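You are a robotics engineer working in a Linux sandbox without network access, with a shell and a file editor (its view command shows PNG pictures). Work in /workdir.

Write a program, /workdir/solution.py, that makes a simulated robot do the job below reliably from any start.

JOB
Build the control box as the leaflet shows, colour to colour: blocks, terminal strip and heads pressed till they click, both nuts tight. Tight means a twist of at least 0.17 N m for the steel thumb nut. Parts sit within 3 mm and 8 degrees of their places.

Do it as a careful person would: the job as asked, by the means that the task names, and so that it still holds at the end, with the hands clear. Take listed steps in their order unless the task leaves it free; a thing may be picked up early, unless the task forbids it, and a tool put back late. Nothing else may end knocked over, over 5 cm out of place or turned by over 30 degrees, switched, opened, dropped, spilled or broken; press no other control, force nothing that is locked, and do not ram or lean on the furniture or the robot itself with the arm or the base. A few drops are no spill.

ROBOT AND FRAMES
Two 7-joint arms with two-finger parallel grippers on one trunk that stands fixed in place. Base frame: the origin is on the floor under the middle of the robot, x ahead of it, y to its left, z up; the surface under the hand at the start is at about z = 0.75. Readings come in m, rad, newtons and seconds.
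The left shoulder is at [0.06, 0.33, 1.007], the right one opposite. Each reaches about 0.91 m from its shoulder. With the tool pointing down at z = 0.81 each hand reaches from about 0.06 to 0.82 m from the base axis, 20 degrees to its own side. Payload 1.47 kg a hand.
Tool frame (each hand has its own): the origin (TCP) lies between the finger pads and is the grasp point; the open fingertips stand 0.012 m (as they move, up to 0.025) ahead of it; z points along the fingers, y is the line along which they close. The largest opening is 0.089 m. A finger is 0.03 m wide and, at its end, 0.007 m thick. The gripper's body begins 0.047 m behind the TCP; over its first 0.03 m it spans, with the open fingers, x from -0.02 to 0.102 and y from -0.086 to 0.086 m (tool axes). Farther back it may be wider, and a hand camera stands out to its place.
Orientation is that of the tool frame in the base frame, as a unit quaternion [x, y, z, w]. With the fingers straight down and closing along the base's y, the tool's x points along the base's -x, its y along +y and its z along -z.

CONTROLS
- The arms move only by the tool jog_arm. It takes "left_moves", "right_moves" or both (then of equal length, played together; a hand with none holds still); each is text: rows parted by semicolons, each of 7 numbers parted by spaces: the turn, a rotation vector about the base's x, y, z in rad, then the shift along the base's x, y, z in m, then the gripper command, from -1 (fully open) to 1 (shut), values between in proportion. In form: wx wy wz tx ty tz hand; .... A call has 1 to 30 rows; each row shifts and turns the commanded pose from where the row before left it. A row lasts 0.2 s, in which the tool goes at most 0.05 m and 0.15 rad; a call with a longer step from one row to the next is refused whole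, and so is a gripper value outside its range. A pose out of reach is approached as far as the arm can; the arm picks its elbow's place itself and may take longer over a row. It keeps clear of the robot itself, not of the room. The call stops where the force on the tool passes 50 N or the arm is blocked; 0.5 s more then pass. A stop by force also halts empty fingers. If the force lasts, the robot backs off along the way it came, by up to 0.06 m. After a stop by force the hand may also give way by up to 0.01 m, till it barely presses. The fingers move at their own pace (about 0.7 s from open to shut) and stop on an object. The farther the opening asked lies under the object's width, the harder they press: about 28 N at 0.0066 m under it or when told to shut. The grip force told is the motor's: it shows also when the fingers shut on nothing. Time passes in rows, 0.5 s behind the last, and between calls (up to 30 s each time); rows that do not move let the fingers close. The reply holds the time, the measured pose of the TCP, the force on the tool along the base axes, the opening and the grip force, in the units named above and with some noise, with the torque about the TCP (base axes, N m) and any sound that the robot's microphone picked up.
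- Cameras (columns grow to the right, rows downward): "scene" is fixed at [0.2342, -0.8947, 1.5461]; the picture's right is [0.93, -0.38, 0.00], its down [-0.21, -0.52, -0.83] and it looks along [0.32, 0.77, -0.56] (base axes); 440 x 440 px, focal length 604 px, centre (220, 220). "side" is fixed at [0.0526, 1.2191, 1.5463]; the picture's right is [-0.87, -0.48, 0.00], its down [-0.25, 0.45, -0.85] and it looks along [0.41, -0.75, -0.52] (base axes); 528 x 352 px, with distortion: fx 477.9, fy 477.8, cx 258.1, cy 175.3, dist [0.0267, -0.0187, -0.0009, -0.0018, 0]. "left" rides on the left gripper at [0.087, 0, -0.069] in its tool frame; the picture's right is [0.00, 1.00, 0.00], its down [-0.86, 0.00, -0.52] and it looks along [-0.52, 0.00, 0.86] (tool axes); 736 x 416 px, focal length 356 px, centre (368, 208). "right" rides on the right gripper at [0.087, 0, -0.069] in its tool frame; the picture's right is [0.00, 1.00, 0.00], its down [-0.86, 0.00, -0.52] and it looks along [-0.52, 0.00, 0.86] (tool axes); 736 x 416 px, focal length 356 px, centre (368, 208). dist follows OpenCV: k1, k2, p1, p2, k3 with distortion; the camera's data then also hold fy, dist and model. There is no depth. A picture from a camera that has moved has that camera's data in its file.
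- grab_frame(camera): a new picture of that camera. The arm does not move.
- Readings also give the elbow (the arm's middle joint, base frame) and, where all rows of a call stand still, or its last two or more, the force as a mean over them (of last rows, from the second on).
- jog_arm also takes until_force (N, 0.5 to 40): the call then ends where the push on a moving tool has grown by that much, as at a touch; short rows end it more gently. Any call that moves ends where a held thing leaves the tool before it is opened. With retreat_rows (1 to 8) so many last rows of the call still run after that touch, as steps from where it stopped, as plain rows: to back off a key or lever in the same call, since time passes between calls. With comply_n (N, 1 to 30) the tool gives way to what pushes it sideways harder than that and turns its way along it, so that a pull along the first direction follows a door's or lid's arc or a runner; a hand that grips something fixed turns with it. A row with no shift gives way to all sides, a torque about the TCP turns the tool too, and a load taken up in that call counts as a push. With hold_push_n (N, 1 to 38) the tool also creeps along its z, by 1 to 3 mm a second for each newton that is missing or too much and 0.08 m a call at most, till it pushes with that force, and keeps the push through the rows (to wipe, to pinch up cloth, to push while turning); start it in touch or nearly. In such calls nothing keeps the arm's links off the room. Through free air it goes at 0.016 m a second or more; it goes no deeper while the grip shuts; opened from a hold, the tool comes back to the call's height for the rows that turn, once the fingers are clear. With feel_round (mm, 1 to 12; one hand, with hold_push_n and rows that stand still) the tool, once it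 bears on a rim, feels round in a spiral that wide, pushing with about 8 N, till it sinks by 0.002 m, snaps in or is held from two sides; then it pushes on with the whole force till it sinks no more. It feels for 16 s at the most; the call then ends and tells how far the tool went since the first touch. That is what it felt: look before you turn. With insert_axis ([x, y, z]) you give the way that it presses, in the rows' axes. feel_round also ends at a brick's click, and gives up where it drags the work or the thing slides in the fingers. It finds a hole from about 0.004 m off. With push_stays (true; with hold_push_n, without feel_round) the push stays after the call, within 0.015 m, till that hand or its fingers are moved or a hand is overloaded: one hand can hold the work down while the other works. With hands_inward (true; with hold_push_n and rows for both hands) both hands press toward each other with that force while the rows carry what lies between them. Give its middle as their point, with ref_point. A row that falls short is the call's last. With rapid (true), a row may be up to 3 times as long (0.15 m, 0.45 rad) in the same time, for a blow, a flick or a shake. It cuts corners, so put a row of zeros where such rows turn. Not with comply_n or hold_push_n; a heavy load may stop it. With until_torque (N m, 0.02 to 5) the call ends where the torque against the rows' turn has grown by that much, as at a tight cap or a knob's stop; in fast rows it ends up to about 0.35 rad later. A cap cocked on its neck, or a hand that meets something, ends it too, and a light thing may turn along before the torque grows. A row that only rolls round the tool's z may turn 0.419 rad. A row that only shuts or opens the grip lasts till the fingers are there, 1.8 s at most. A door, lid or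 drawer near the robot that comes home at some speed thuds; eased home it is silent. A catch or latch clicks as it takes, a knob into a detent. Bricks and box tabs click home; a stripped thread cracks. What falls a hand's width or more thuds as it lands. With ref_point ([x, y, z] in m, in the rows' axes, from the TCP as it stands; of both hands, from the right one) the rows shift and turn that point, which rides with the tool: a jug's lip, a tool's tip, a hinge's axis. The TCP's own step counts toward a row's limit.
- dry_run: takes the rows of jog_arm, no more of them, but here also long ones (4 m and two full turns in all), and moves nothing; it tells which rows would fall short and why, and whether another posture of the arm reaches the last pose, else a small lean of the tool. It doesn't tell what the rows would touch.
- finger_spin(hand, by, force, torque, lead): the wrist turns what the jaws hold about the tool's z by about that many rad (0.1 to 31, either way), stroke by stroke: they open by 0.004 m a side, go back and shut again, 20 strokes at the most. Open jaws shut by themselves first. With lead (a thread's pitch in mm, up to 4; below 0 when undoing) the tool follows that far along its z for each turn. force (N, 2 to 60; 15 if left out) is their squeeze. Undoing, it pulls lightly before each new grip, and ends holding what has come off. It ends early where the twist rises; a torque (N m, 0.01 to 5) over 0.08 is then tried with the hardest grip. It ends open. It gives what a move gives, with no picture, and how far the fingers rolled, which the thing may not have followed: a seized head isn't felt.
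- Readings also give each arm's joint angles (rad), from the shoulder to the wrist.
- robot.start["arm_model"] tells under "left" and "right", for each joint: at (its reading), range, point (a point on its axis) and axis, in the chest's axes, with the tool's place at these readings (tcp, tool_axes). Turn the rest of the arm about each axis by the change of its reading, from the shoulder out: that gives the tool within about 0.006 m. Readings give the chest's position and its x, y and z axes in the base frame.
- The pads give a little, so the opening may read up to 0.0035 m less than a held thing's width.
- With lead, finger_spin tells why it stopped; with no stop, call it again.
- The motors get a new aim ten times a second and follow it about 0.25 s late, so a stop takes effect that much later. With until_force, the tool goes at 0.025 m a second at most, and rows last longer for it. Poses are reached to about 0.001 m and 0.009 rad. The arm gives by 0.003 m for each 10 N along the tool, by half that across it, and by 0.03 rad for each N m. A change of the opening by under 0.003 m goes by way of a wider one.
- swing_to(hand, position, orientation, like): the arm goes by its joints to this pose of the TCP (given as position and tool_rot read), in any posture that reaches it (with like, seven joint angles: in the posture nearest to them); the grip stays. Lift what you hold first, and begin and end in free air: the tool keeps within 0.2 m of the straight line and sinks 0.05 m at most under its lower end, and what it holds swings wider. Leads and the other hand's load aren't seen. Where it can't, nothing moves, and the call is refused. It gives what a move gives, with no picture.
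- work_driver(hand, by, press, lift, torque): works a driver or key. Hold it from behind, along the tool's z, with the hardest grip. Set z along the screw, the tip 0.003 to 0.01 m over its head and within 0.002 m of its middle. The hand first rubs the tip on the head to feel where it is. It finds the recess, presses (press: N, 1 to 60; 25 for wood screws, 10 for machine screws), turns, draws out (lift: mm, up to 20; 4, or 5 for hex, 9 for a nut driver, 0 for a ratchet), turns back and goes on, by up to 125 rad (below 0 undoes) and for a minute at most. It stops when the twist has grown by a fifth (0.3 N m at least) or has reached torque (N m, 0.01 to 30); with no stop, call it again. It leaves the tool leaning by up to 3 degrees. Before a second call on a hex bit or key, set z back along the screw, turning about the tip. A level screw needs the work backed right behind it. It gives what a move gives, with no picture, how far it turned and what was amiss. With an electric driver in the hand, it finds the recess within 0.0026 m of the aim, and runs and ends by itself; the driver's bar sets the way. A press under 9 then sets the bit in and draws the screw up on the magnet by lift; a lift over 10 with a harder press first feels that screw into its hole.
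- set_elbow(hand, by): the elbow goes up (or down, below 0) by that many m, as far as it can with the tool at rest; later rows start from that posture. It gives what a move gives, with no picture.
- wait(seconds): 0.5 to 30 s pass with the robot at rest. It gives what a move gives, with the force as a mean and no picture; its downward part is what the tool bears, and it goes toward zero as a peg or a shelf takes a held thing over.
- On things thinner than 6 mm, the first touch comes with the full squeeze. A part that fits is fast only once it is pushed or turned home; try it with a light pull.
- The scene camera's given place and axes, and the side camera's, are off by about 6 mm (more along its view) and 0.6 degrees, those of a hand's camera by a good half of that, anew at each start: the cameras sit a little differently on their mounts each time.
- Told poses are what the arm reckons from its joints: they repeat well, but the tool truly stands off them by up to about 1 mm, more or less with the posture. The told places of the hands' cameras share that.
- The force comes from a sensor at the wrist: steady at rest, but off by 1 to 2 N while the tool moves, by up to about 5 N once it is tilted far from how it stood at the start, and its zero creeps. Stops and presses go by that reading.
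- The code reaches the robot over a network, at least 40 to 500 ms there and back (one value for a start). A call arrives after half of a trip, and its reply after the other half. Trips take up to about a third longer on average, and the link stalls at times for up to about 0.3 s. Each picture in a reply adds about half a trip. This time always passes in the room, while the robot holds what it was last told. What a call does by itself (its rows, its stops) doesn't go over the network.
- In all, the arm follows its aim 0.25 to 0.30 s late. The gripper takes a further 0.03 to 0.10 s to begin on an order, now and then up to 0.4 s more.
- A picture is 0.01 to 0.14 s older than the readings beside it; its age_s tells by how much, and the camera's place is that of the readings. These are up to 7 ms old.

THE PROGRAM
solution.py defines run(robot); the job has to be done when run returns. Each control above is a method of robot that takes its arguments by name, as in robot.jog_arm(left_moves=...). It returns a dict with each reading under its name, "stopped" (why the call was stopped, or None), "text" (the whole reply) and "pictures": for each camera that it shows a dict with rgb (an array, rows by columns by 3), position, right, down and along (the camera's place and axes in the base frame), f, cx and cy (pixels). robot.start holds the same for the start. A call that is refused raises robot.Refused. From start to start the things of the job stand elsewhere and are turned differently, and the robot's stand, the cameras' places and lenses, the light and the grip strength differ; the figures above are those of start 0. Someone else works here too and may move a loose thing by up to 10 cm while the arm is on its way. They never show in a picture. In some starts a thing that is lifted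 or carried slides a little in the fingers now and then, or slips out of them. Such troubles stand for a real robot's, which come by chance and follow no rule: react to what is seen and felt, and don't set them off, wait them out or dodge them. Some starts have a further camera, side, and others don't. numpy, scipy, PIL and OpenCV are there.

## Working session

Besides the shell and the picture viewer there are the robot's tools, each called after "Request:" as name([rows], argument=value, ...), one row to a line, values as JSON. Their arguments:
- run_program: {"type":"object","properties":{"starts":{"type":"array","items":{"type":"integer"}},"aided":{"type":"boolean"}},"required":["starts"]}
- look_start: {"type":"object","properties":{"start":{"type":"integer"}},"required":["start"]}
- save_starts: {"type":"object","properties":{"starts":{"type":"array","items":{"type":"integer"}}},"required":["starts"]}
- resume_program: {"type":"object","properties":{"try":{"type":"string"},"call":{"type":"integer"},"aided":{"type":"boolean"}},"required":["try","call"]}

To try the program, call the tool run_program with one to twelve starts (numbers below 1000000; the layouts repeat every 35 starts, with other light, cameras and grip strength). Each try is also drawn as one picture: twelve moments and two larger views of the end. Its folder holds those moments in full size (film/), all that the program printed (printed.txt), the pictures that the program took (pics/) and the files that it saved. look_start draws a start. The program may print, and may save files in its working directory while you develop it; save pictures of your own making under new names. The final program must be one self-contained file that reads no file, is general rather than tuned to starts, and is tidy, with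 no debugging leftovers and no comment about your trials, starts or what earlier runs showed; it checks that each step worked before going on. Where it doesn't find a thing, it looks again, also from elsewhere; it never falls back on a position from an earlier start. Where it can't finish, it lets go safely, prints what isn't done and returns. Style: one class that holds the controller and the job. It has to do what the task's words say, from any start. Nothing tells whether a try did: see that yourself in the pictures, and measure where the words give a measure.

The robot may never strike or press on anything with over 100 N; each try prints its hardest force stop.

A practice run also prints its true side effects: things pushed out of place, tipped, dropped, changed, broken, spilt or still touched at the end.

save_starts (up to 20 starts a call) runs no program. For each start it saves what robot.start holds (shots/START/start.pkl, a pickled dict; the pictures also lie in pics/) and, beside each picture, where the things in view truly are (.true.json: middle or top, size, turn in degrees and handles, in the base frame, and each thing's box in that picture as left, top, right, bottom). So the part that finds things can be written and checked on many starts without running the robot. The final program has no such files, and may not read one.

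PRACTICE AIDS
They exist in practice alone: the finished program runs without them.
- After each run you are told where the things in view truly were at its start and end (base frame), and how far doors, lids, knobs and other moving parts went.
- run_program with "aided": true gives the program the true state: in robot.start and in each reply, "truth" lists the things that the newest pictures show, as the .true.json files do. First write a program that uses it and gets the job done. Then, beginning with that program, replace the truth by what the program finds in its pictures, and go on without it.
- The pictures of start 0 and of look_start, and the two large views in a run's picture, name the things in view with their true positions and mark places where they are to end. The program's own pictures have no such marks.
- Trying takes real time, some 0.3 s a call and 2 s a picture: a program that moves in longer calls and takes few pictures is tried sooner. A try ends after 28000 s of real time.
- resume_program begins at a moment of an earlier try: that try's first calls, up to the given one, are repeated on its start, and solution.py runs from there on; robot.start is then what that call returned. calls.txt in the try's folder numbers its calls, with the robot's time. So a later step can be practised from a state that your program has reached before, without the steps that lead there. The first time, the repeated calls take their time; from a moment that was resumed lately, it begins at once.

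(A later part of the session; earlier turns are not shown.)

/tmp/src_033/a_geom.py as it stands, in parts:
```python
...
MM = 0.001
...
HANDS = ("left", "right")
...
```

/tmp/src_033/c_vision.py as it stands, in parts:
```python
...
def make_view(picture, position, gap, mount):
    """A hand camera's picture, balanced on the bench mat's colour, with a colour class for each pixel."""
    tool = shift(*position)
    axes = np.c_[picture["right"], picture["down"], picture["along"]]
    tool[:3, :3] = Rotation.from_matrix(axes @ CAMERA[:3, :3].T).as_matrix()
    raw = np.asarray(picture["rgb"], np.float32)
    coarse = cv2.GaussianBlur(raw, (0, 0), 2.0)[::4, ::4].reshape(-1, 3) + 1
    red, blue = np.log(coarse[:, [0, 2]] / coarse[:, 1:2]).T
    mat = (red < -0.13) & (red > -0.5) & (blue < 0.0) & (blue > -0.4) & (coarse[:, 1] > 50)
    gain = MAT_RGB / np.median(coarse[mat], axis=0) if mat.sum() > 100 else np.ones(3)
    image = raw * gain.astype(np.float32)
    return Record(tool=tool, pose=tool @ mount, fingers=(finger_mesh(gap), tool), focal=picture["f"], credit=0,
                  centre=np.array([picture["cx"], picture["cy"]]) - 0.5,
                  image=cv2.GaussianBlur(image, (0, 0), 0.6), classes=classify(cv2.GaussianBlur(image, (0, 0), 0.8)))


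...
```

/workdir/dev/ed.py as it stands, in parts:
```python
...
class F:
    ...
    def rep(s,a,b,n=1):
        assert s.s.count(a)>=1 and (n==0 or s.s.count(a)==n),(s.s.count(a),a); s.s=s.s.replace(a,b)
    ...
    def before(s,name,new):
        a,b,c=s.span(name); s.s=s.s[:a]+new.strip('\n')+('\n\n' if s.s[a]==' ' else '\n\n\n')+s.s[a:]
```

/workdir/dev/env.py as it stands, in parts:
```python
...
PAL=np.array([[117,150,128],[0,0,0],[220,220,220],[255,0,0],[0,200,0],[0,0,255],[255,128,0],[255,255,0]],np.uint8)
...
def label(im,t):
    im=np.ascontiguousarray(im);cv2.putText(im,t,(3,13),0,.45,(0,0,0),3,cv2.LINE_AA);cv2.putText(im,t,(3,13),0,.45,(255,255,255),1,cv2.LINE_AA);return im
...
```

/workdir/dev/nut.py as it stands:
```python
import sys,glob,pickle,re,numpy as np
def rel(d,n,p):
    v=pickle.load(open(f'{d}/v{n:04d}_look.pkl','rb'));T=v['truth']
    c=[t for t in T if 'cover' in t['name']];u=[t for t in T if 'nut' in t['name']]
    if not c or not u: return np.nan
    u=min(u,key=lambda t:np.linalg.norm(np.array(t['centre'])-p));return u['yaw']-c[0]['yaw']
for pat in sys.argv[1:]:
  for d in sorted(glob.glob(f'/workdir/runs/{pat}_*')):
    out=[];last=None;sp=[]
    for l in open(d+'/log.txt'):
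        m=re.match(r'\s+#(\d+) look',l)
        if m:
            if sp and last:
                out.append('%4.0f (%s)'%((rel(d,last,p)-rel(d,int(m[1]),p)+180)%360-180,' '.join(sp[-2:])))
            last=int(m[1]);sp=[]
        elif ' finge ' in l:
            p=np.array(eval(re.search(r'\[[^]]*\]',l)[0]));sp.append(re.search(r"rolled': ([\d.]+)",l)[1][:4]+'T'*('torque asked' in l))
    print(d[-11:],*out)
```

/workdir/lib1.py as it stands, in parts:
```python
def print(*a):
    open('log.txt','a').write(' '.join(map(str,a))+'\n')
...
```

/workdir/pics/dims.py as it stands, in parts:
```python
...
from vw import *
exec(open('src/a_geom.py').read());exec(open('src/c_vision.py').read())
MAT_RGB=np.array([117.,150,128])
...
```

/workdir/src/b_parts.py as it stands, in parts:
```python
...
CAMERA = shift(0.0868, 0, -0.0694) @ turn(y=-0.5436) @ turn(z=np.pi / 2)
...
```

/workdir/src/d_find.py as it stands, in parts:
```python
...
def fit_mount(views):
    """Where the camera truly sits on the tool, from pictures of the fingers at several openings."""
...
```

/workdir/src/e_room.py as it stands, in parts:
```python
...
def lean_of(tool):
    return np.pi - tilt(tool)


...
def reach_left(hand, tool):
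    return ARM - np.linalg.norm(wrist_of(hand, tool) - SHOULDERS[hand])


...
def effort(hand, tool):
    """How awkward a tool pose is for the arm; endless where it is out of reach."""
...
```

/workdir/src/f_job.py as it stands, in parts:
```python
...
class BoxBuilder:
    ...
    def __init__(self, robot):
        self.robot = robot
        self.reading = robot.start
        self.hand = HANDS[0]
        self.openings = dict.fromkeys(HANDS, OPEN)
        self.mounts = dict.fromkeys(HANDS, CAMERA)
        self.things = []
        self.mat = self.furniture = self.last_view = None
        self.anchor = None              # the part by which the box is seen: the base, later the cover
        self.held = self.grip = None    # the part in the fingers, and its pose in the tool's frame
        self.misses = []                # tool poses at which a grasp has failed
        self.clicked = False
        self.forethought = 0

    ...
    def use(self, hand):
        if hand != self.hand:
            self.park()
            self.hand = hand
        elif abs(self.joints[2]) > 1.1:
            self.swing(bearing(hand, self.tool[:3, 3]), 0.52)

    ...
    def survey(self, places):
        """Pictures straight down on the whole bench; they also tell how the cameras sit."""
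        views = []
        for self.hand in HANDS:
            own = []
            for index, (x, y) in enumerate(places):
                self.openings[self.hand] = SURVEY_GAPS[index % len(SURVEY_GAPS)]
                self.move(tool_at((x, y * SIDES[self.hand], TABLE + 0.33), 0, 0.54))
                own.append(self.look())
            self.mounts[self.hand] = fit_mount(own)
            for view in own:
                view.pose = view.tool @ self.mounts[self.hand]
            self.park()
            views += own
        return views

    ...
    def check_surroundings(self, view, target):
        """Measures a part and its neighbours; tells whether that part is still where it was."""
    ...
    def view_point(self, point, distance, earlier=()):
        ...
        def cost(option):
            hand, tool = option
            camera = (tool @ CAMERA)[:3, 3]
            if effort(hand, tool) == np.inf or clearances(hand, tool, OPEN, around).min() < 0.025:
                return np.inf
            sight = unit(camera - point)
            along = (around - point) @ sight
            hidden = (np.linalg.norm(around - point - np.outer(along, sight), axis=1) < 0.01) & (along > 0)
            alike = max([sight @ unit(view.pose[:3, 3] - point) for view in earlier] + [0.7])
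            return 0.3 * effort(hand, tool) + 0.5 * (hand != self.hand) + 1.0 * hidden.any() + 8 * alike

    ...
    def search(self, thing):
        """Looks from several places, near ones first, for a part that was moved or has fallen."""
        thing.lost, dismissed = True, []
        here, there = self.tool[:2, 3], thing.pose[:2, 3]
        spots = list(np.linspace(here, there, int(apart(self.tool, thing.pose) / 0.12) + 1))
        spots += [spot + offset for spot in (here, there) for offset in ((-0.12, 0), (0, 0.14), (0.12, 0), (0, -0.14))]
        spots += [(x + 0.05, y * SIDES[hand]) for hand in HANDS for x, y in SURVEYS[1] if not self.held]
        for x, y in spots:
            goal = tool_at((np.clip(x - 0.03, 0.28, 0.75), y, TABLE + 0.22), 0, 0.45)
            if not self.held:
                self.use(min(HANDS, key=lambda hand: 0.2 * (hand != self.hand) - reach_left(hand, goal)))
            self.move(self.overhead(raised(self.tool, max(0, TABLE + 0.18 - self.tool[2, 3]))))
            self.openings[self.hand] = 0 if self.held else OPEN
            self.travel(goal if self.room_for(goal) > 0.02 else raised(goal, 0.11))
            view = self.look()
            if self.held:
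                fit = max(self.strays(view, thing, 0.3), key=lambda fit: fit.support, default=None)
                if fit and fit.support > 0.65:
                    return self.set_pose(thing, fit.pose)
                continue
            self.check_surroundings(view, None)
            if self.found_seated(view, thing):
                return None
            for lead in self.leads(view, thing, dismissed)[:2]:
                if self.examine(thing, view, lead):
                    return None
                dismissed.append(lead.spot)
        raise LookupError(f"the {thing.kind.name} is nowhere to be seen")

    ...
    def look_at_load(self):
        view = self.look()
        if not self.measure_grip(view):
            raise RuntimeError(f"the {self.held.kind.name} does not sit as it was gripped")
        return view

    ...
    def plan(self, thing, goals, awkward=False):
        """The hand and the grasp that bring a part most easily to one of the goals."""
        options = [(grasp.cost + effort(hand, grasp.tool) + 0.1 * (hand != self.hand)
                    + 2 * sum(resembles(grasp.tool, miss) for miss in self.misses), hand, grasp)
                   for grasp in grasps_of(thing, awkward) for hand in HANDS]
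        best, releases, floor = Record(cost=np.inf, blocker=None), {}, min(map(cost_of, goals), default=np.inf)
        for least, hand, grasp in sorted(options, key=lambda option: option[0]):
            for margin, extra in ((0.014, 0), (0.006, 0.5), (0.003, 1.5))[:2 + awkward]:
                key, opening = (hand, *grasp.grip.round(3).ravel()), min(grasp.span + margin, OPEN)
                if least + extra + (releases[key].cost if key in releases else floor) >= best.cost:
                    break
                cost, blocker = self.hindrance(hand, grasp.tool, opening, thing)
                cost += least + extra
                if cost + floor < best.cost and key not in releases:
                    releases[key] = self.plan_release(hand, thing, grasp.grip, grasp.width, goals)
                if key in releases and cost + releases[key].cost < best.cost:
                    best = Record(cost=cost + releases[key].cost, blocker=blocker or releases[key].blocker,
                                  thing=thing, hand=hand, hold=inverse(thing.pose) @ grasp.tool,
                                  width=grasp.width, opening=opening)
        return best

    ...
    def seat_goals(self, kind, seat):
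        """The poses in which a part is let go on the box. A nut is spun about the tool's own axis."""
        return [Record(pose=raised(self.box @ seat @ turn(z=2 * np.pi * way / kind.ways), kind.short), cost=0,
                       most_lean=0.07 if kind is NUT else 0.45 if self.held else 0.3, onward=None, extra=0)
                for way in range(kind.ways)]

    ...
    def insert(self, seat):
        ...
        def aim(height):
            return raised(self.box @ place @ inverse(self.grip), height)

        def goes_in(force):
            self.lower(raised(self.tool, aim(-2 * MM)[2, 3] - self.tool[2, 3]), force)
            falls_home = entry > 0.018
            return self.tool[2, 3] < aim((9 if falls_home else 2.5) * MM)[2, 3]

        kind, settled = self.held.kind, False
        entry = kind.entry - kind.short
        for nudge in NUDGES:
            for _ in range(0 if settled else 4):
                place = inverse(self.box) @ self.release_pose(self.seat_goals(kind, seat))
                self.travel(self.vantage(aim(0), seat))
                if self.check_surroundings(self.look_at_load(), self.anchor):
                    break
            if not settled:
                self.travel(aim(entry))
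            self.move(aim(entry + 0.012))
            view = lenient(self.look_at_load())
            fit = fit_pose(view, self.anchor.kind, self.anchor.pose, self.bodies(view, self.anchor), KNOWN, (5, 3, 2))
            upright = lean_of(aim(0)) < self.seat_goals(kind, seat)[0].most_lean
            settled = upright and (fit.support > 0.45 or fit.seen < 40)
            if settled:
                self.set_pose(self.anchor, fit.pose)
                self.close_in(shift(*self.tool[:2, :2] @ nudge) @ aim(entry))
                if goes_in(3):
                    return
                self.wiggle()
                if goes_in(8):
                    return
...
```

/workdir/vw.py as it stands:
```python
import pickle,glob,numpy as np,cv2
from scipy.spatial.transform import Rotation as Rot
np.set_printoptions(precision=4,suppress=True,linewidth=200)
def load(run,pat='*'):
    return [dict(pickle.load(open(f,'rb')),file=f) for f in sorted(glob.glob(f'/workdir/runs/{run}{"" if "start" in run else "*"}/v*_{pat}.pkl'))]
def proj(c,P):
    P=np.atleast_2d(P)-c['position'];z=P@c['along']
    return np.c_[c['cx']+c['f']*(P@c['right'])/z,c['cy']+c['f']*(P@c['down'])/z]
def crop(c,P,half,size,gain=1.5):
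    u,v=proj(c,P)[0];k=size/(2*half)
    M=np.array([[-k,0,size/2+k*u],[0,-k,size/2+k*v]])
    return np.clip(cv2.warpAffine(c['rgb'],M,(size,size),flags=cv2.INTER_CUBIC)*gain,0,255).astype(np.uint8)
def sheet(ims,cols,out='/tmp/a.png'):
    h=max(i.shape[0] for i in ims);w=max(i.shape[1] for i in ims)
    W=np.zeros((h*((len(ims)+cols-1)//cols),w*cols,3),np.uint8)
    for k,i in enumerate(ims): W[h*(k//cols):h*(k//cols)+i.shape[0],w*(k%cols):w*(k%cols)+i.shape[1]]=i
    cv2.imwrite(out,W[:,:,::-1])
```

Request:
save_starts(starts=[1020,1021,1022,1023,1024,1025,1026,1027,1028,1029,1030,1031,1032,1033,1034,1035,1036,1037,1038,1039])

```text
shots/1020: start.pkl, pics/000_scene.true.json, pics/000_right.true.json, pics/000_left.true.json, pics/000_side.true.json
shots/1021: start.pkl, pics/000_scene.true.json, pics/000_right.true.json, pics/000_left.true.json, pics/000_side.true.json
shots/1022: start.pkl, pics/000_scene.true.json, pics/000_right.true.json, pics/000_left.true.json, pics/000_side.true.json
shots/1023: start.pkl, pics/000_scene.true.json, pics/000_right.true.json, pics/000_left.true.json, pics/000_side.true.json
shots/1024: start.pkl, pics/000_scene.true.json, pics/000_right.true.json, pics/000_left.true.json, pics/000_side.true.json
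shots/1025: start.pkl, pics/000_scene.true.json, pics/000_right.true.json, pics/000_left.true.json, pics/000_side.true.json
shots/1026: start.pkl, pics/000_scene.true.json, pics/000_right.true.json, pics/000_left.true.json, pics/000_side.true.json
shots/1027: start.pkl, pics/000_scene.true.json, pics/000_right.true.json, pics/000_left.true.json, pics/000_side.true.json
shots/1028: start.pkl, pics/000_scene.true.json, pics/000_right.true.json, pics/000_left.true.json, pics/000_side.true.json
shots/1029: start.pkl, pics/000_scene.true.json, pics/000_right.true.json, pics/000_left.true.json, pics/000_side.true.json
shots/1030: start.pkl, pics/000_scene.true.json, pics/000_right.true.json, pics/000_left.true.json, pics/000_side.true.json
shots/1031: start.pkl, pics/000_scene.true.json, pics/000_right.true.json, pics/000_left.true.json, pics/000_side.true.json
shots/1032: start.pkl, pics/000_scene.true.json, pics/000_right.true.json, pics/000_left.true.json, pics/000_side.true.json
shots/1033: start.pkl, pics/000_scene.true.json, pics/000_right.true.json, pics/000_left.true.json, pics/000_side.true.json
shots/1034: start.pkl, pics/000_scene.true.json, pics/000_right.true.json, pics/000_left.true.json, pics/000_side.true.json
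shots/1035: start.pkl, pics/000_scene.true.json, pics/000_right.true.json, pics/000_left.true.json, pics/000_side.true.json
shots/1036: start.pkl, pics/000_scene.true.json, pics/000_right.true.json, pics/000_left.true.json, pics/000_side.true.json
shots/1037: start.pkl, pics/000_scene.true.json, pics/000_right.true.json, pics/000_left.true.json, pics/000_side.true.json
shots/1038: start.pkl, pics/000_scene.true.json, pics/000_right.true.json, pics/000_left.true.json, pics/000_side.true.json
shots/1039: start.pkl, pics/000_scene.true.json, pics/000_right.true.json, pics/000_left.true.json, pics/000_side.true.json
```

Request:
save_starts(starts=[1040,1041,1042,1043,1044,1045,1046,1047,1048,1049,1050,1051,1052,1053,1054,1055,1056,1057,1058,1059])

```text
shots/1040: start.pkl, pics/000_scene.true.json, pics/000_right.true.json, pics/000_left.true.json, pics/000_side.true.json
shots/1041: start.pkl, pics/000_scene.true.json, pics/000_right.true.json, pics/000_left.true.json, pics/000_side.true.json
shots/1042: start.pkl, pics/000_scene.true.json, pics/000_right.true.json, pics/000_left.true.json, pics/000_side.true.json
shots/1043: start.pkl, pics/000_scene.true.json, pics/000_right.true.json, pics/000_left.true.json, pics/000_side.true.json
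shots/1044: start.pkl, pics/000_scene.true.json, pics/000_right.true.json, pics/000_left.true.json, pics/000_side.true.json
shots/1045: start.pkl, pics/000_scene.true.json, pics/000_right.true.json, pics/000_left.true.json, pics/000_side.true.json
shots/1046: start.pkl, pics/000_scene.true.json, pics/000_right.true.json, pics/000_left.true.json, pics/000_side.true.json
shots/1047: start.pkl, pics/000_scene.true.json, pics/000_right.true.json, pics/000_left.true.json, pics/000_side.true.json
shots/1048: start.pkl, pics/000_scene.true.json, pics/000_right.true.json, pics/000_left.true.json, pics/000_side.true.json
shots/1049: start.pkl, pics/000_scene.true.json, pics/000_right.true.json, pics/000_left.true.json, pics/000_side.true.json
shots/1050: start.pkl, pics/000_scene.true.json, pics/000_right.true.json, pics/000_left.true.json, pics/000_side.true.json
shots/1051: start.pkl, pics/000_scene.true.json, pics/000_right.true.json, pics/000_left.true.json, pics/000_side.true.json
shots/1052: start.pkl, pics/000_scene.true.json, pics/000_right.true.json, pics/000_left.true.json, pics/000_side.true.json
shots/1053: start.pkl, pics/000_scene.true.json, pics/000_right.true.json, pics/000_left.true.json, pics/000_side.true.json
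shots/1054: start.pkl, pics/000_scene.true.json, pics/000_right.true.json, pics/000_left.true.json, pics/000_side.true.json
shots/1055: start.pkl, pics/000_scene.true.json, pics/000_right.true.json, pics/000_left.true.json, pics/000_side.true.json
shots/1056: start.pkl, pics/000_scene.true.json, pics/000_right.true.json, pics/000_left.true.json, pics/000_side.true.json
shots/1057: start.pkl, pics/000_scene.true.json, pics/000_right.true.json, pics/000_left.true.json, pics/000_side.true.json
shots/1058: start.pkl, pics/000_scene.true.json, pics/000_right.true.json, pics/000_left.true.json, pics/000_side.true.json
shots/1059: start.pkl, pics/000_scene.true.json, pics/000_right.true.json, pics/000_left.true.json, pics/000_side.true.json
```

Request:
save_starts(starts=[1060,1061,1062,1063,1064,1065,1066,1067,1068,1069,1070,1071,1072,1073,1074,1075,1076,1077,1078,1079])

```text
shots/1060: start.pkl, pics/000_scene.true.json, pics/000_right.true.json, pics/000_left.true.json, pics/000_side.true.json
shots/1061: start.pkl, pics/000_scene.true.json, pics/000_right.true.json, pics/000_left.true.json, pics/000_side.true.json
shots/1062: start.pkl, pics/000_scene.true.json, pics/000_right.true.json, pics/000_left.true.json, pics/000_side.true.json
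shots/1063: start.pkl, pics/000_scene.true.json, pics/000_right.true.json, pics/000_left.true.json, pics/000_side.true.json
shots/1064: start.pkl, pics/000_scene.true.json, pics/000_right.true.json, pics/000_left.true.json, pics/000_side.true.json
shots/1065: start.pkl, pics/000_scene.true.json, pics/000_right.true.json, pics/000_left.true.json, pics/000_side.true.json
shots/1066: start.pkl, pics/000_scene.true.json, pics/000_right.true.json, pics/000_left.true.json, pics/000_side.true.json
shots/1067: start.pkl, pics/000_scene.true.json, pics/000_right.true.json, pics/000_left.true.json, pics/000_side.true.json
shots/1068: start.pkl, pics/000_scene.true.json, pics/000_right.true.json, pics/000_left.true.json, pics/000_side.true.json
shots/1069: start.pkl, pics/000_scene.true.json, pics/000_right.true.json, pics/000_left.true.json, pics/000_side.true.json
shots/1070: start.pkl, pics/000_scene.true.json, pics/000_right.true.json, pics/000_left.true.json, pics/000_side.true.json
shots/1071: start.pkl, pics/000_scene.true.json, pics/000_right.true.json, pics/000_left.true.json, pics/000_side.true.json
shots/1072: start.pkl, pics/000_scene.true.json, pics/000_right.true.json, pics/000_left.true.json, pics/000_side.true.json
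shots/1073: start.pkl, pics/000_scene.true.json, pics/000_right.true.json, pics/000_left.true.json, pics/000_side.true.json
shots/1074: start.pkl, pics/000_scene.true.json, pics/000_right.true.json, pics/000_left.true.json, pics/000_side.true.json
shots/1075: start.pkl, pics/000_scene.true.json, pics/000_right.true.json, pics/000_left.true.json, pics/000_side.true.json
shots/1076: start.pkl, pics/000_scene.true.json, pics/000_right.true.json, pics/000_left.true.json, pics/000_side.true.json
shots/1077: start.pkl, pics/000_scene.true.json, pics/000_right.true.json, pics/000_left.true.json, pics/000_side.true.json
shots/1078: start.pkl, pics/000_scene.true.json, pics/000_right.true.json, pics/000_left.true.json, pics/000_side.true.json
shots/1079: start.pkl, pics/000_scene.true.json, pics/000_right.true.json, pics/000_left.true.json, pics/000_side.true.json
```

Request:
save_starts(starts=[1080,1081,1082,1083,1084,1085,1086,1087,1088,1089,1090,1091,1092,1093,1094,1095,1096,1097,1098,1099])

```text
shots/1080: start.pkl, pics/000_scene.true.json, pics/000_right.true.json, pics/000_left.true.json, pics/000_side.true.json
shots/1081: start.pkl, pics/000_scene.true.json, pics/000_right.true.json, pics/000_left.true.json, pics/000_side.true.json
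shots/1082: start.pkl, pics/000_scene.true.json, pics/000_right.true.json, pics/000_left.true.json, pics/000_side.true.json
shots/1083: start.pkl, pics/000_scene.true.json, pics/000_right.true.json, pics/000_left.true.json, pics/000_side.true.json
shots/1084: start.pkl, pics/000_scene.true.json, pics/000_right.true.json, pics/000_left.true.json, pics/000_side.true.json
shots/1085: start.pkl, pics/000_scene.true.json, pics/000_right.true.json, pics/000_left.true.json, pics/000_side.true.json
shots/1086: start.pkl, pics/000_scene.true.json, pics/000_right.true.json, pics/000_left.true.json, pics/000_side.true.json
shots/1087: start.pkl, pics/000_scene.true.json, pics/000_right.true.json, pics/000_left.true.json, pics/000_side.true.json
shots/1088: start.pkl, pics/000_scene.true.json, pics/000_right.true.json, pics/000_left.true.json, pics/000_side.true.json
shots/1089: start.pkl, pics/000_scene.true.json, pics/000_right.true.json, pics/000_left.true.json, pics/000_side.true.json
shots/1090: start.pkl, pics/000_scene.true.json, pics/000_right.true.json, pics/000_left.true.json, pics/000_side.true.json
shots/1091: start.pkl, pics/000_scene.true.json, pics/000_right.true.json, pics/000_left.true.json, pics/000_side.true.json
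shots/1092: start.pkl, pics/000_scene.true.json, pics/000_right.true.json, pics/000_left.true.json, pics/000_side.true.json
shots/1093: start.pkl, pics/000_scene.true.json, pics/000_right.true.json, pics/000_left.true.json, pics/000_side.true.json
shots/1094: start.pkl, pics/000_scene.true.json, pics/000_right.true.json, pics/000_left.true.json, pics/000_side.true.json
shots/1095: start.pkl, pics/000_scene.true.json, pics/000_right.true.json, pics/000_left.true.json, pics/000_side.true.json
shots/1096: start.pkl, pics/000_scene.true.json, pics/000_right.true.json, pics/000_left.true.json, pics/000_side.true.json
shots/1097: start.pkl, pics/000_scene.true.json, pics/000_right.true.json, pics/000_left.true.json, pics/000_side.true.json
shots/1098: start.pkl, pics/000_scene.true.json, pics/000_right.true.json, pics/000_left.true.json, pics/000_side.true.json
shots/1099: start.pkl, pics/000_scene.true.json, pics/000_right.true.json, pics/000_left.true.json, pics/000_side.true.json
```

Request:
save_starts(starts=[1100,1101,1102,1103,1104,1105,1106,1107,1108,1109,1110,1111,1112,1113,1114,1115,1116,1117,1118,1119])

```text
shots/1100: start.pkl, pics/000_scene.true.json, pics/000_right.true.json, pics/000_left.true.json, pics/000_side.true.json
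shots/1101: start.pkl, pics/000_scene.true.json, pics/000_right.true.json, pics/000_left.true.json, pics/000_side.true.json
shots/1102: start.pkl, pics/000_scene.true.json, pics/000_right.true.json, pics/000_left.true.json, pics/000_side.true.json
shots/1103: start.pkl, pics/000_scene.true.json, pics/000_right.true.json, pics/000_left.true.json, pics/000_side.true.json
shots/1104: start.pkl, pics/000_scene.true.json, pics/000_right.true.json, pics/000_left.true.json, pics/000_side.true.json
shots/1105: start.pkl, pics/000_scene.true.json, pics/000_right.true.json, pics/000_left.true.json, pics/000_side.true.json
shots/1106: start.pkl, pics/000_scene.true.json, pics/000_right.true.json, pics/000_left.true.json, pics/000_side.true.json
shots/1107: start.pkl, pics/000_scene.true.json, pics/000_right.true.json, pics/000_left.true.json, pics/000_side.true.json
shots/1108: start.pkl, pics/000_scene.true.json, pics/000_right.true.json, pics/000_left.true.json, pics/000_side.true.json
shots/1109: start.pkl, pics/000_scene.true.json, pics/000_right.true.json, pics/000_left.true.json, pics/000_side.true.json
shots/1110: start.pkl, pics/000_scene.true.json, pics/000_right.true.json, pics/000_left.true.json, pics/000_side.true.json
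shots/1111: start.pkl, pics/000_scene.true.json, pics/000_right.true.json, pics/000_left.true.json, pics/000_side.true.json
shots/1112: start.pkl, pics/000_scene.true.json, pics/000_right.true.json, pics/000_left.true.json, pics/000_side.true.json
shots/1113: start.pkl, pics/000_scene.true.json, pics/000_right.true.json, pics/000_left.true.json, pics/000_side.true.json
shots/1114: start.pkl, pics/000_scene.true.json, pics/000_right.true.json, pics/000_left.true.json, pics/000_side.true.json
shots/1115: start.pkl, pics/000_scene.true.json, pics/000_right.true.json, pics/000_left.true.json, pics/000_side.true.json
shots/1116: start.pkl, pics/000_scene.true.json, pics/000_right.true.json, pics/000_left.true.json, pics/000_side.true.json
shots/1117: start.pkl, pics/000_scene.true.json, pics/000_right.true.json, pics/000_left.true.json, pics/000_side.true.json
shots/1118: start.pkl, pics/000_scene.true.json, pics/000_right.true.json, pics/000_left.true.json, pics/000_side.true.json
shots/1119: start.pkl, pics/000_scene.true.json, pics/000_right.true.json, pics/000_left.true.json, pics/000_side.true.json
```

```bash
cd /workdir && cat > dev/cams.py <<'EOF'
import glob,cv2,numpy as np
R=[]
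for f in glob.glob('/workdir/shots/*/pics/000_[lr]*t.png'):
    a=cv2.imread(f).astype(np.float32);c=np.median(a[:260].reshape(-1,3),0)
    g=a.mean(2);noise=np.median(abs(g-cv2.medianBlur(g,5))+0);sharp=np.percentile(abs(cv2.Laplacian(cv2.GaussianBlur(g,(0,0),.7),-1)),99.5)/np.percentile(abs(cv2.Laplacian(cv2.GaussianBlur(g,(0,0),2.5),-1)),99.5)
    R.append((f.split('/')[3]+f[-9:-4][-5:],c[1],np.log(c[2]/c[1]),np.log(c[0]/c[1]),(g-cv2.GaussianBlur(g,(0,0),1.5)).clip(-4,4).std(),sharp))
for i,n in enumerate(('G','R/G','B/G','noise','sharp'),1):
    S=sorted(R,key=lambda r:r[i]);print(n,len(S),[(r[0],round(float(r[i]),2)) for r in S[:4]+[S[len(S)//2]]+S[-6:]])
EOF
python dev/cams.py
```

```text
G 320 [('1038right', 88.0), ('1091right', 96.0), ('1065right', 98.0), ('1118right', 99.0), ('1023_left', 132.0), ('1084right', 177.0), ('1084_left', 179.0), ('1040_left', 180.0), ('1052_left', 180.0), ('1102right', 188.0), ('125_left', 255.0)]
R/G 320 [('1054right', -0.34), ('1015_left', -0.34), ('1082right', -0.33), ('1082_left', -0.31), ('1046right', -0.22), ('1111right', -0.1), ('1086_left', -0.1), ('1016_left', -0.09), ('1017right', -0.09), ('1060_left', -0.05), ('125_left', 0.0)]
B/G 320 [('2_left', -0.26), ('1072right', -0.25), ('1073right', -0.25), ('1073_left', -0.24), ('1080_left', -0.15), ('1002right', -0.06), ('1011right', -0.06), ('1032_left', -0.06), ('1047right', -0.06), ('1101right', -0.05), ('125_left', 0.0)]
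noise 320 [('1118right', 1.29), ('1030right', 1.35), ('1026right', 1.35), ('1067right', 1.4), ('1082_left', 1.71), ('1022right', 2.26), ('1039right', 2.28), ('1090right', 2.31), ('1087_left', 2.33), ('3_left', 2.34), ('14_left', 2.36)]
sharp 320 [('1042right', 3.98), ('4_left', 4.05), ('1027right', 4.13), ('1104right', 4.14), ('1030_left', 7.37), ('1025right', 11.95), ('29right', 12.18), ('1009_left', 12.19), ('16_left', 12.27), ('1048_left', 12.38), ('1014_left', 12.81)]
```

```bash
cd /workdir && export OMP_NUM_THREADS=1 OPENBLAS_NUM_THREADS=1; cat > /tmp/t.py <<'EOF'
exec(open('/workdir/dev/env.py').read())
def sv(s,h):
    d=pickle.load(open(f'/workdir/shots/{s}/start.pkl','rb'));return d['pictures'][h],make_view(d['pictures'][h],d[h+'_position'],d[h+'_finger_gap'],CAMERA)
ims=[]
for s,h in ((1060,'left'),(1017,'right'),(1016,'left'),(1086,'left'),(1111,'right'),(1101,'right'),(1038,'right'),(1054,'right')):
    p,v=sv(s,h)
    ims+=[label(cv2.resize(np.ascontiguousarray(p['rgb']),(368,208)),f'{s} {h}'),cv2.resize(PAL[v.classes],(368,208))]
cv2.imwrite('/tmp/a.png',np.vstack([np.hstack(ims[i:i+4]) for i in range(0,len(ims),4)])[...,::-1])
EOF
python /tmp/t.py
```

```text
(no output)
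```

View /tmp/a.png

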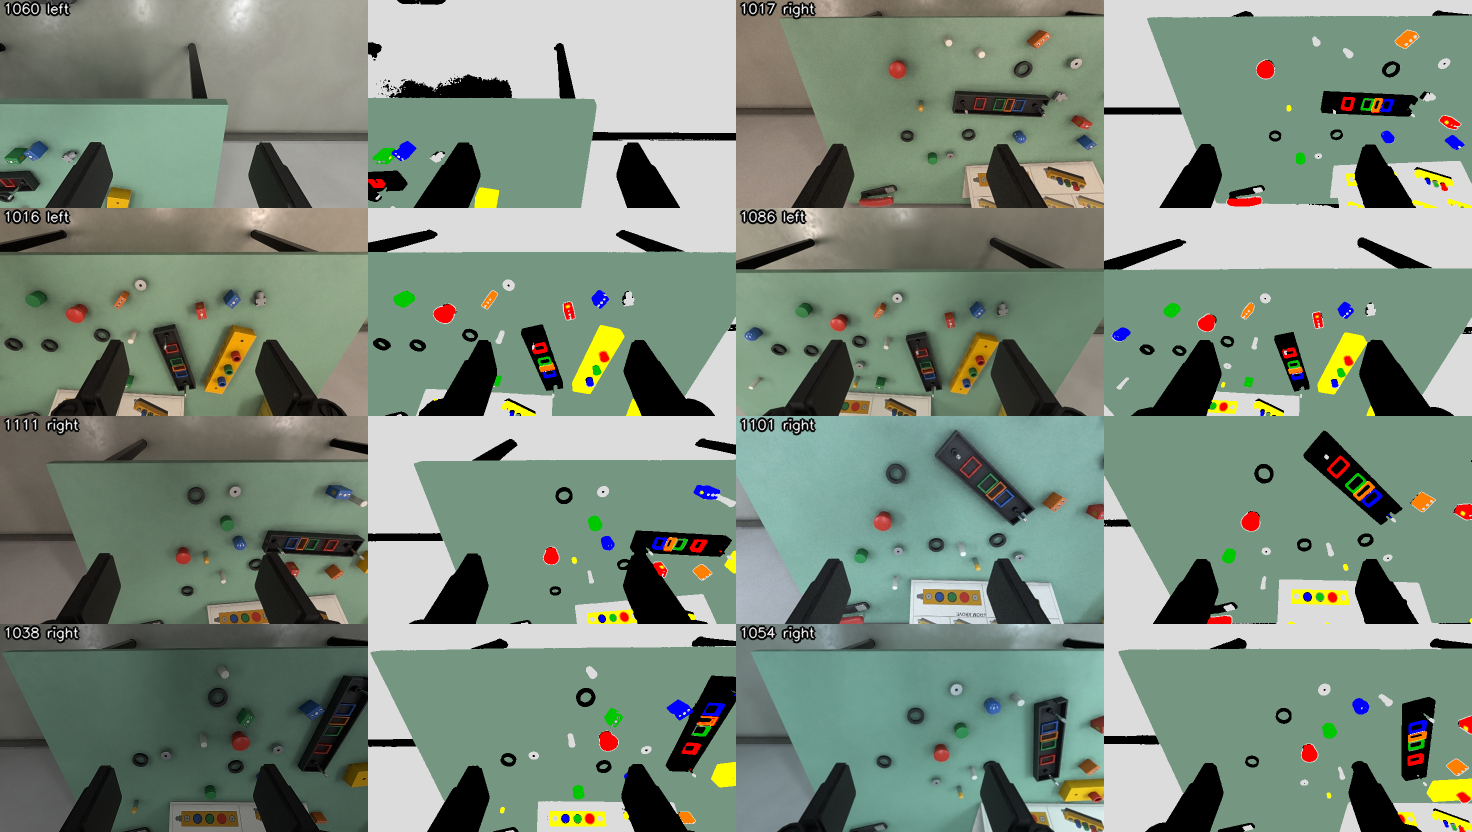

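```bash
cd /workdir && export OMP_NUM_THREADS=1 OPENBLAS_NUM_THREADS=1 && cat > /tmp/t.py <<'EOF'
import glob,cv2,numpy as np
R=[]
fs=glob.glob('/workdir/shots/*/pics/000_[lr]*t.png')+sorted(glob.glob('/workdir/runs/034_*/pics/*_[lr]*t.png'))[::2]
for f in fs:
    raw=cv2.imread(f)[...,::-1].astype(np.float32)
    c=cv2.GaussianBlur(raw,(0,0),2.0)[::4,::4].reshape(-1,3)+1
    red,blue=np.log(c[:,[0,2]]/c[:,1:2]).T
    old=(red<-0.13)&(red>-0.5)&(blue<0)&(blue>-0.4)&(c[:,1]>50)
    new=(abs(red+blue+0.45)<0.23)&(abs(red-blue+0.08)<0.3)&(c[:,1]>50)
    if min(old.sum(),new.sum())<100:
        if '125' not in f: print(f[9:],old.sum(),new.sum())
        continue
    a,b=np.median(c[old],0),np.median(c[new],0)
    if '125/' not in f: R.append((f[9:].replace('pics/',''),abs(np.log(a/b)).max(),np.log(b[0]*b[2]/b[1]**2),np.log(b[0]/b[2]),new.sum()/old.sum(),new.sum()))
for i,n in enumerate(('diff','sum','warm','ratio','n'),1):
    S=sorted(R,key=lambda r:r[i]);print(n,len(S),[(r[0],round(float(r[i]),2)) for r in S[:3]+[S[len(S)//2]]+S[-5:]])
EOF
python /tmp/t.py
```

```text
diff 734 [('runs/034_start106/040_right.png', 0.0), ('runs/034_start111/683_right.png', 0.0), ('shots/1061/000_left.png', 0.0), ('runs/034_start118/602_right.png', 0.0), ('runs/034_start105/105_left.png', 0.01), ('shots/1086/000_left.png', 0.01), ('runs/034_start106/378_left.png', 0.01), ('runs/034_start106/419_left.png', 0.01), ('shots/1017/000_right.png', 0.01)]
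sum 734 [('shots/1072/000_left.png', -0.47), ('shots/25/000_right.png', -0.47), ('runs/034_start106/760_left.png', -0.47), ('shots/34/000_right.png', -0.4), ('runs/034_start105/575_left.png', -0.32), ('runs/034_start105/661_left.png', -0.32), ('runs/034_start105/586_left.png', -0.32), ('runs/034_start105/648_left.png', -0.32), ('shots/1043/000_left.png', -0.31)]
warm 734 [('shots/1054/000_right.png', -0.28), ('runs/034_start122/217_left.png', -0.26), ('runs/034_start122/204_left.png', -0.26), ('shots/1009/000_right.png', -0.11), ('shots/1016/000_left.png', 0.07), ('shots/1073/000_right.png', 0.07), ('shots/1072/000_right.png', 0.07), ('shots/1017/000_right.png', 0.07), ('shots/2/000_left.png', 0.1)]
ratio 734 [('shots/1054/000_right.png', 0.93), ('shots/1011/000_right.png', 0.98), ('runs/034_start122/127_left.png', 0.99), ('shots/1076/000_left.png', 1.0), ('runs/034_start105/131_left.png', 1.11), ('shots/4/000_left.png', 1.14), ('shots/1016/000_left.png', 1.15), ('shots/1068/000_right.png', 1.28), ('shots/1017/000_right.png', 1.5)]
n 734 [('runs/034_start136/246_left.png', 3697.0), ('runs/034_start106/040_right.png', 4213.0), ('runs/034_start136/261_left.png', 4568.0), ('runs/034_start111/103_left.png', 12532.0), ('runs/034_start106/386_left.png', 17408.0), ('runs/034_start115/681_right.png', 17503.0), ('runs/034_start106/702_left.png', 17545.0), ('runs/034_start106/648_right.png', 17598.0), ('runs/034_start136/668_right.png', 17992.0)]
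```

```bash
cd /workdir && export OMP_NUM_THREADS=1 OPENBLAS_NUM_THREADS=1 && cat > /tmp/e.py <<'EOF'
exec(open('/workdir/dev/ed.py').read())
with F('src/c_vision.py') as f:
    f.rep('''    mat = (red < -0.13) & (red > -0.5) & (blue < 0.0) & (blue > -0.4) & (coarse[:, 1] > 50)''',
'''    mat = (abs(red + blue + 0.44) < 0.22) & (abs(red - blue + 0.1) < 0.33) & (coarse[:, 1] > 50)''')
    f.rep('''                  centre=np.array([picture["cx"], picture["cy"]]) - 0.5,''',
'''                  centre=np.array([picture["cx"], picture["cy"]]) - 0.5, glare=(raw[..., 1] > 250).mean(),''')
with F('src/f_job.py') as f:
    f.rep('''        self.things = []
        self.mat =''','''        self.dazzled = dict.fromkeys(HANDS, False)
        self.things = []
        self.mat =''')
    f.rep('''they also tell how the cameras sit."""''','''they also tell how the cameras sit, and how well they see."""''')
    f.rep('''            self.mounts[self.hand] = fit_mount(own)
''','''            self.mounts[self.hand] = fit_mount(own)
            self.dazzled[self.hand] = np.median([view.glare for view in own]) > 0.25
''')
    f.rep('''            return 0.3 * effort(hand, tool) + 0.5 * (hand != self.hand) + 1.0 * hidden.any() + 8 * alike''',
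'''            return 0.3 * effort(hand, tool) + 5 * self.reluctance(hand) + 1.0 * hidden.any() + 8 * alike''')
    f.rep('''                self.use(min(HANDS, key=lambda hand: 0.2 * (hand != self.hand) - reach_left(hand, goal)))''',
'''                near = [hand for hand in HANDS if reach_left(hand, goal) > -0.08] or HANDS
                self.use(min(near, key=lambda hand: 2 * self.reluctance(hand) - reach_left(hand, goal)))''')
    f.rep('''effort(hand, grasp.tool) + 0.1 * (hand != self.hand)''','''effort(hand, grasp.tool) + self.reluctance(hand)''')
    f.before('use','''
    def reluctance(self, hand):
        """The cost of using a hand: a little for a change of hands, more for an overexposed camera."""
        return 0.1 * (hand != self.hand) + 1.0 * self.dazzled[hand]
''')
    f.rep('''        def goes_in(force):''','''        def feasible():
            upright = lean_of(aim(0)) < self.seat_goals(kind, seat)[0].most_lean
            return upright and reach_left(self.hand, aim(entry + 0.012)) > 2 * MM

        def goes_in(force):''')
    f.rep('''                if self.check_surroundings(self.look_at_load(), self.anchor):''','''                if self.check_surroundings(self.look_at_load(), self.anchor) and feasible():''')
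    f.rep('''            upright = lean_of(aim(0)) < self.seat_goals(kind, seat)[0].most_lean
            settled = upright and (''','''            settled = feasible() and (''')
EOF
python /tmp/e.py; python dev/nut.py 035 033; cat > /tmp/t.py <<'EOF'
import glob,pickle
o={}
for d in sorted(glob.glob('/workdir/runs/0[23]*')):
    for f in sorted(glob.glob(d+'/v*_look.pkl'))[17:22]:
        v=pickle.load(open(f,'rb'));x=v['read'][v['hand']+'_finger_force']
        if x>10: o[int(d.split('start')[1])]=x
print(sorted((x,s) for s,x in o.items()))
EOF
python /tmp/t.py
```

```text
35_start115   19 (0.17T 0.33T)   23 (0.17T 0.27T)
35_start125   21 (0.80 0.01T)   20 (0.01T 0.17T)
033_start35   18 (0.38T 0.15T)   20 (0.80 0.01T)
033_start36   22 (0.80 0.01T)   20 (0.17T 0.17T)
033_start40  120 (0.80 0.01T)   22 (0.17T 0.01T)
033_start41   18 (0.80 0.26T)   20 (0.80 0.01T)
033_start44  121 (0.80 0.34T) -173 (0.24T 0.33T)
033_start48   18 (0.17T 0.17T)   21 (0.80 0.17T)
033_start52   21 (0.80 0.01T)   22 (0.64T 0.14T)
033_start58   20 (0.01T 0.26T)   16 (0.15T 0.15T)
033_start66   21 (0.48T 0.15T)   34 (0.48T 0.15T)
033_start69   19 (0.24T 0.41T)   21 (0.48T 0.33T)
[(20.8, 41), (21.0, 9), (21.0, 48), (22.6, 25), (23.0, 53), (23.6, 44), (23.8, 15), (23.9, 4), (24.1, 19), (24.1, 31), (24.7, 38), (25.0, 35), (25.5, 28), (25.9, 36), (26.2, 65), (27.0, 18), (27.1, 52), (27.2, 8), (27.4, 32), (27.6, 69), (27.8, 11), (27.8, 12), (27.8, 115), (27.8, 125), (27.9, 1), (27.9, 16), (27.9, 24), (27.9, 34), (27.9, 40), (27.9, 47), (27.9, 63), (28.0, 13), (28.0, 30), (28.0, 33), (28.0, 67), (28.1, 14), (28.2, 0), (28.3, 66), (28.4, 21), (28.4, 49)]
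```

```bash
cd /workdir && ls -d runs/03[012]_*; for d in runs/032_*; do tail -32 $d/solution.py | head -40; cut -c1-150 $d/log.txt | grep -v "jog_a" | tail -32; break; done; grep -n "finge" runs/033_start58/log.txt | tail -5 | cut -c1-260
```

```text
runs/030_start67
runs/031_start67
runs/032_start67
import numpy as np
def run(robot):
    r=robot.wait(seconds=.5);h='left'
    p=np.array(r[h+'_position'])
    def yaw(r):
        n=min([t for t in r['truth'] if 'nut' in t['name']],key=lambda t:np.linalg.norm(t['centre']-p))
        c=[t for t in r['truth'] if 'cover' in t['name']][0]
        return (n['yaw']-c['yaw'])%360,c['yaw']
    r=robot.grab_frame(camera='left');y0=yaw(r)[0]+18
    def J(rows,**k): return robot.jog_arm(left_moves=';'.join(rows),**k)
    def show(tag,r): print(tag,'%d'%(y0-yaw(r)[0]),'box%d'%yaw(r)[1],'%.2f'%r[h+'_torque'][2],'S' if r['stopped'] else '-',r.get('fingers rolled',''),r.get('heard',''),end=' | ')
    def regrip(by=0):
        J(['0 0 0 0 0 0 0.3']*2)
        if by: J(['0 0 %f 0 0 0 0.3'%(by/5)]*5)
        return J(['0 0 0 0 0 0 1']*2)
    print('grip',regrip(.3)['left_finger_force'])
    for rep in range(2):
        for T in (.08,.11,.14,.17,.2,.23,.26):
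            show(T,J(['0 0 -0.01 0 0 0 1']*30,until_torque=T));regrip()
        print();show('undo',J(['0 0 0.03 0 0 0 1']*20));regrip()
    o=[]
    for i in range(45):
        r=J(['0 0 -0.015 0 0 0 1']);o.append('%d:%d'%(y0-yaw(r)[0],r[h+'_torque'][2]*100))
    print(*o)
    show('undo',J(['0 0 0.03 0 0 0 1']*24));regrip()
    for T in (.1,.15,.19,.23,.25,.27,.3,.35):
        r=robot.finger_spin(hand=h,by=.8,force=15,torque=T);show(T,r);J(['0 0 0 0 0 0 0.3']*2);J(['0 0 %f 0 0 0 0.3'%(r['fingers rolled']/5)]*5)
843:      #734 finge r  t 1253.6 [0.4609, 0.022, 0.8321] F [0.0, -0.7, 0.5] gap 0.0373 q 0.5 0.4 0.3 1.9 -0.1 0.8 1.3  {'fingers rolled': 0.803, 'strokes': 1}
847:      #738 finge r  t 1263.4 [0.4608, 0.022, 0.8321] F [-0.2, -0.7, 0.5] gap 0.0361 q 0.5 0.4 0.2 1.9 -0.1 0.8 1.3  {'fingers rolled': 0.803, 'strokes': 1}
851:      #742 finge r  t 1272.9 [0.4613, 0.0216, 0.8321] F [-0.7, -0.9, 0.4] gap 0.0373 q 0.5 0.4 0.2 1.9 -0.1 0.8 1.3  {'fingers rolled': 0.803, 'strokes': 1}
855:      #746 finge r  t 1287.7 [0.4613, 0.0217, 0.8332] F [-0.8, -0.7, 0.5] gap 0.0368 q 0.4 0.4 0.3 1.9 -0.2 0.8 0.7 the twist at the wrist rose to the torque asked for {'fingers rolled': 0.157, 'strokes': 2}
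859:      #750 finge r  t 1302.6 [0.4614, 0.0217, 0.8318] F [-0.6, -1.0, 0.3] gap 0.0368 q 0.4 0.4 0.3 1.9 -0.1 0.8 0.8 the twist at the wrist rose to the torque asked for {'fingers rolled': 0.157, 'strokes': 2}cut: runs/032_start67/log.txt: No such file or directory
```

```bash
cd /workdir && cat runs/032_start67/printed.txt; python - <<'EOF'
import pickle,glob
for f in sorted(glob.glob('/workdir/runs/033_start58/v*_look.pkl')):
    v=pickle.load(open(f,'rb'));n=int(f[-13:-9])
    if 620<n<760: print(n,v['hand'],v['read'][v['hand']+'_finger_force'],[(t['yaw']) for t in v['truth'] if 'nut' in t['name'] or 'cover' in t['name']])
EOF
cat > solution.py <<'EOF'
import numpy as np
def run(robot):
    r=robot.wait(seconds=.5);h='right'
    p=np.array(r[h+'_position'])
    def yaw(r):
        n=min([t for t in r['truth'] if 'nut' in t['name']],key=lambda t:np.linalg.norm(t['centre']-p))
        c=[t for t in r['truth'] if 'cover' in t['name']][0]
        return (n['yaw']-c['yaw'])%360,c['yaw']
    r=robot.grab_frame(camera=h);y0=yaw(r)[0]+16
    print([t for t in r['truth'] if 'nut' in t['name']])
    def J(rows,**k): return robot.jog_arm(right_moves=';'.join(rows),**k)
    def show(tag,r): print(tag,'%d'%(y0-yaw(r)[0]),'box%d'%yaw(r)[1],'%.2f'%r[h+'_torque'][2],'S' if r['stopped'] else '-',r.get('fingers rolled',''),r.get('heard',''),end=' | ')
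    def regrip(by=0):
        J(['0 0 0 0 0 0 0.3']*2)
        if by: J(['0 0 %f 0 0 0 0.3'%(by/5)]*5)
        return J(['0 0 0 0 0 0 1']*2)
    for T in (.27,.27,.3,.3,.35,.4,.5):
        r=robot.finger_spin(hand=h,by=.8,force=15,torque=T);show(T,r);J(['0 0 0 0 0 0 0.3']*2);J(['0 0 %f 0 0 0 0.3'%(r['fingers rolled']/5)]*5)
    print('\ngrip',regrip()[h+'_finger_force'])
    o=[]
    for i in range(45):
        r=J(['0 0 0.015 0 0 0 1']);o.append('%d:%d'%(y0-yaw(r)[0],r[h+'_torque'][2]*100))
    print(*o);o=[];print('zero',regrip()[h+'_torque'])
    for i in range(45):
        r=J(['0 0 -0.015 0 0 0 1']);o.append('%d:%d'%(y0-yaw(r)[0],r[h+'_torque'][2]*100))
    print(*o)
EOF
```

```text
grip 28.1
0.08 18 box-86 -0.05 S   | 0.11 18 box-86 -0.06 S   | 0.14 18 box-86 -0.13 S   | 0.17 18 box-86 -0.16 S   | 0.2 19 box-86 0.07 -   | 0.23 20 box-86 -0.01 S   | 0.26 20 box-86 -0.01 S   | 
undo -10 box-86 -0.03 -   | 0.08 6 box-86 -0.05 S   | 0.11 8 box-86 -0.03 S   | 0.14 10 box-86 -0.03 S   | 0.17 13 box-86 -0.11 S   | 0.2 16 box-86 -0.03 S   | 0.23 16 box-86 -0.06 S   | 0.26 18 box-86 -0.01 S   | 
undo -12 box-86 -0.04 -   | -12:1 -11:0 -10:0 -9:1 -8:-2 -7:2 -6:1 -5:3 -5:3 -4:1 -3:2 -2:3 -1:3 0:1 0:6 1:4 2:2 3:6 4:8 4:6 5:4 6:6 7:5 8:11 9:9 9:7 10:10 11:12 11:13 12:13 13:8 13:15 14:13 15:18 15:17 16:20 16:16 17:19 17:18 18:14 19:21 19:19 20:26 20:25 21:21
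undo -14 box-86 -0.05 -   | 0.1 7 box-86 -0.02 S 0.175  | 0.15 10 box-86 -0.01 S 0.017  | 0.19 16 box-86 -0.01 S 0.017  | 0.23 21 box-86 -0.01 S 0.017  | 0.25 22 box-86 -0.03 S 0.017  | 0.27 22 box-86 -0.01 S 0.017  | 0.3 23 box-86 -0.02 S 0.471  | 0.35 24 box-86 -0.01 - 0.803  | 632 left 0.0 [177.0, 41.0, -112.0]
638 right 0.1 [177.0, 41.0, -112.0]
644 right 27.3 [177.0, 41.0, -86.0]
648 right 28.1 [177.0, 41.0, -85.0]
753 right 0.1 [177.0, 41.0, -101.0]
757 right 0.0 [177.0, 41.0, -101.0]
```

Request:
resume_program(try="033_start58", call=750, aided=true)

```text
start 58: the program ran to its end; ended at 1451 s after 117 calls; force stops 0; side effects: box nut1 is still touched; picture: runs/044_start58/film.png
truly, at the start (base frame, m): control box base middle [0.556, 0.016, 0.781], turned 176.0 degrees; cable gland middle [0.505, 0.201, 0.758], turned 69.0 degrees; control box cover middle [0.682, 0.241, 0.775], turned -82.0 degrees; button collar middle [0.477, -0.251, 0.755], turned 20.0 degrees; plunger middle [0.421, -0.248, 0.77], turned 158.0 degrees; button collar middle [0.673, -0.186, 0.755], turned 14.0 degrees; plunger middle [0.574, -0.278, 0.77], turned 117.0 degrees; button collar middle [0.646, -0.436, 0.755], turned 19.0 degrees; pilot lamp middle [0.815, -0.471, 0.77], turned -164.0 degrees; contact block middle [0.481, 0.132, 0.768], turned -9.0 degrees; contact block middle [0.519, -0.19, 0.768], turned -115.0 degrees; contact block middle [0.502, -0.055, 0.768], turned -134.0 degrees; terminal strip middle [0.886, 0.107, 0.766], turned -2.0 degrees; steel thumb nut middle [0.611, -0.094, 0.757], turned 49.0 degrees; steel thumb nut middle [0.625, -0.368, 0.757], turned -112.0 degrees; stop mushroom middle [0.579, -0.193, 0.767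], turned -20.0 degrees
truly, at the end (base frame, m): control box base middle [0.557, 0.015, 0.781], turned 177.0 degrees; cable gland middle [0.428, 0.022, 0.765], turned 177.0 degrees; control box cover middle [0.558, 0.015, 0.799], turned 177.0 degrees; button collar middle [0.477, -0.251, 0.755], turned 20.0 degrees; plunger middle [0.421, -0.248, 0.77], turned 158.0 degrees; button collar middle [0.673, -0.186, 0.755], turned 14.0 degrees; plunger middle [0.574, -0.278, 0.77], turned 117.0 degrees; button collar middle [0.646, -0.436, 0.755], turned 19.0 degrees; pilot lamp middle [0.815, -0.471, 0.77], turned -164.0 degrees; contact block middle [0.609, 0.012, 0.776], turned -3.0 degrees; contact block middle [0.557, 0.015, 0.776], turned -3.0 degrees; contact block middle [0.505, 0.018, 0.776], turned 176.0 degrees; terminal strip middle [0.531, 0.017, 0.774], turned -4.0 degrees; steel thumb nut middle [0.654, 0.009, 0.811], turned 41.0 degrees; steel thumb nut middle [0.461, 0.021, 0.811], turned -99.0 degrees; stop mushroom middle [0.579, -0.193, 0.767], turned -20.0 degrees
[{'name': 'steel thumb nut', 'centre': [0.654, 0.01, 0.811], 'size': [0.024, 0.024, 0.015], 'yaw': 41.0, 'tilt': 0, 'foot_top_z': [0.804, 0.819]}, {'name': 'steel thumb nut', 'centre': [0.461, 0.021, 0.811], 'size': [0.024, 0.024, 0.015], 'yaw': -101.0, 'tilt': 0, 'foot_top_z': [0.804, 0.819]}]
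0.27 17 box177 0.02 - 0.803  | 0.27 17 box177 0.02 - 0.803  | 0.3 18 box177 0.01 - 0.803  | 0.3 18 box177 0.01 - 0.803  | 0.35 19 box177 0.01 - 0.803  | 0.4 19 box177 0.01 - 0.803  | 0.5 20 box177 0.01 - 0.803  | 
grip 27.6
19:-19 19:-21 19:-24 19:-18 18:-24 18:-25 17:-23 16:-24 15:-18 14:-17 14:-13 13:-13 12:-16 11:-19 10:-10 9:-9 8:-10 8:-13 7:-12 6:-12 5:-3 4:-10 3:-5 2:-4 1:-8 0:-7 -1:-4 -2:-4 -2:0 -3:-6 -4:-3 -5:-5 -6:-2 -7:-3 -8:-3 -9:-3 -10:0 -10:-1 -11:-1 -12:-2 -13:-1 -14:-3 -15:-1 -15:-1 -16:-1
zero [0.06, -0.05, -0.01]
-16:5 -15:3 -14:4 -13:3 -12:6 -12:5 -11:5 -10:2 -9:6 -9:6 -8:3 -7:7 -6:6 -6:6 -5:5 -4:7 -3:9 -3:7 -2:8 -1:8 0:12 0:12 1:9 2:11 2:11 3:12 4:10 4:11 5:14 5:17 6:16 7:14 7:16 8:14 8:17 9:17 10:22 10:17 11:16 11:22 12:17 13:26 13:27 14:28 14:28
```

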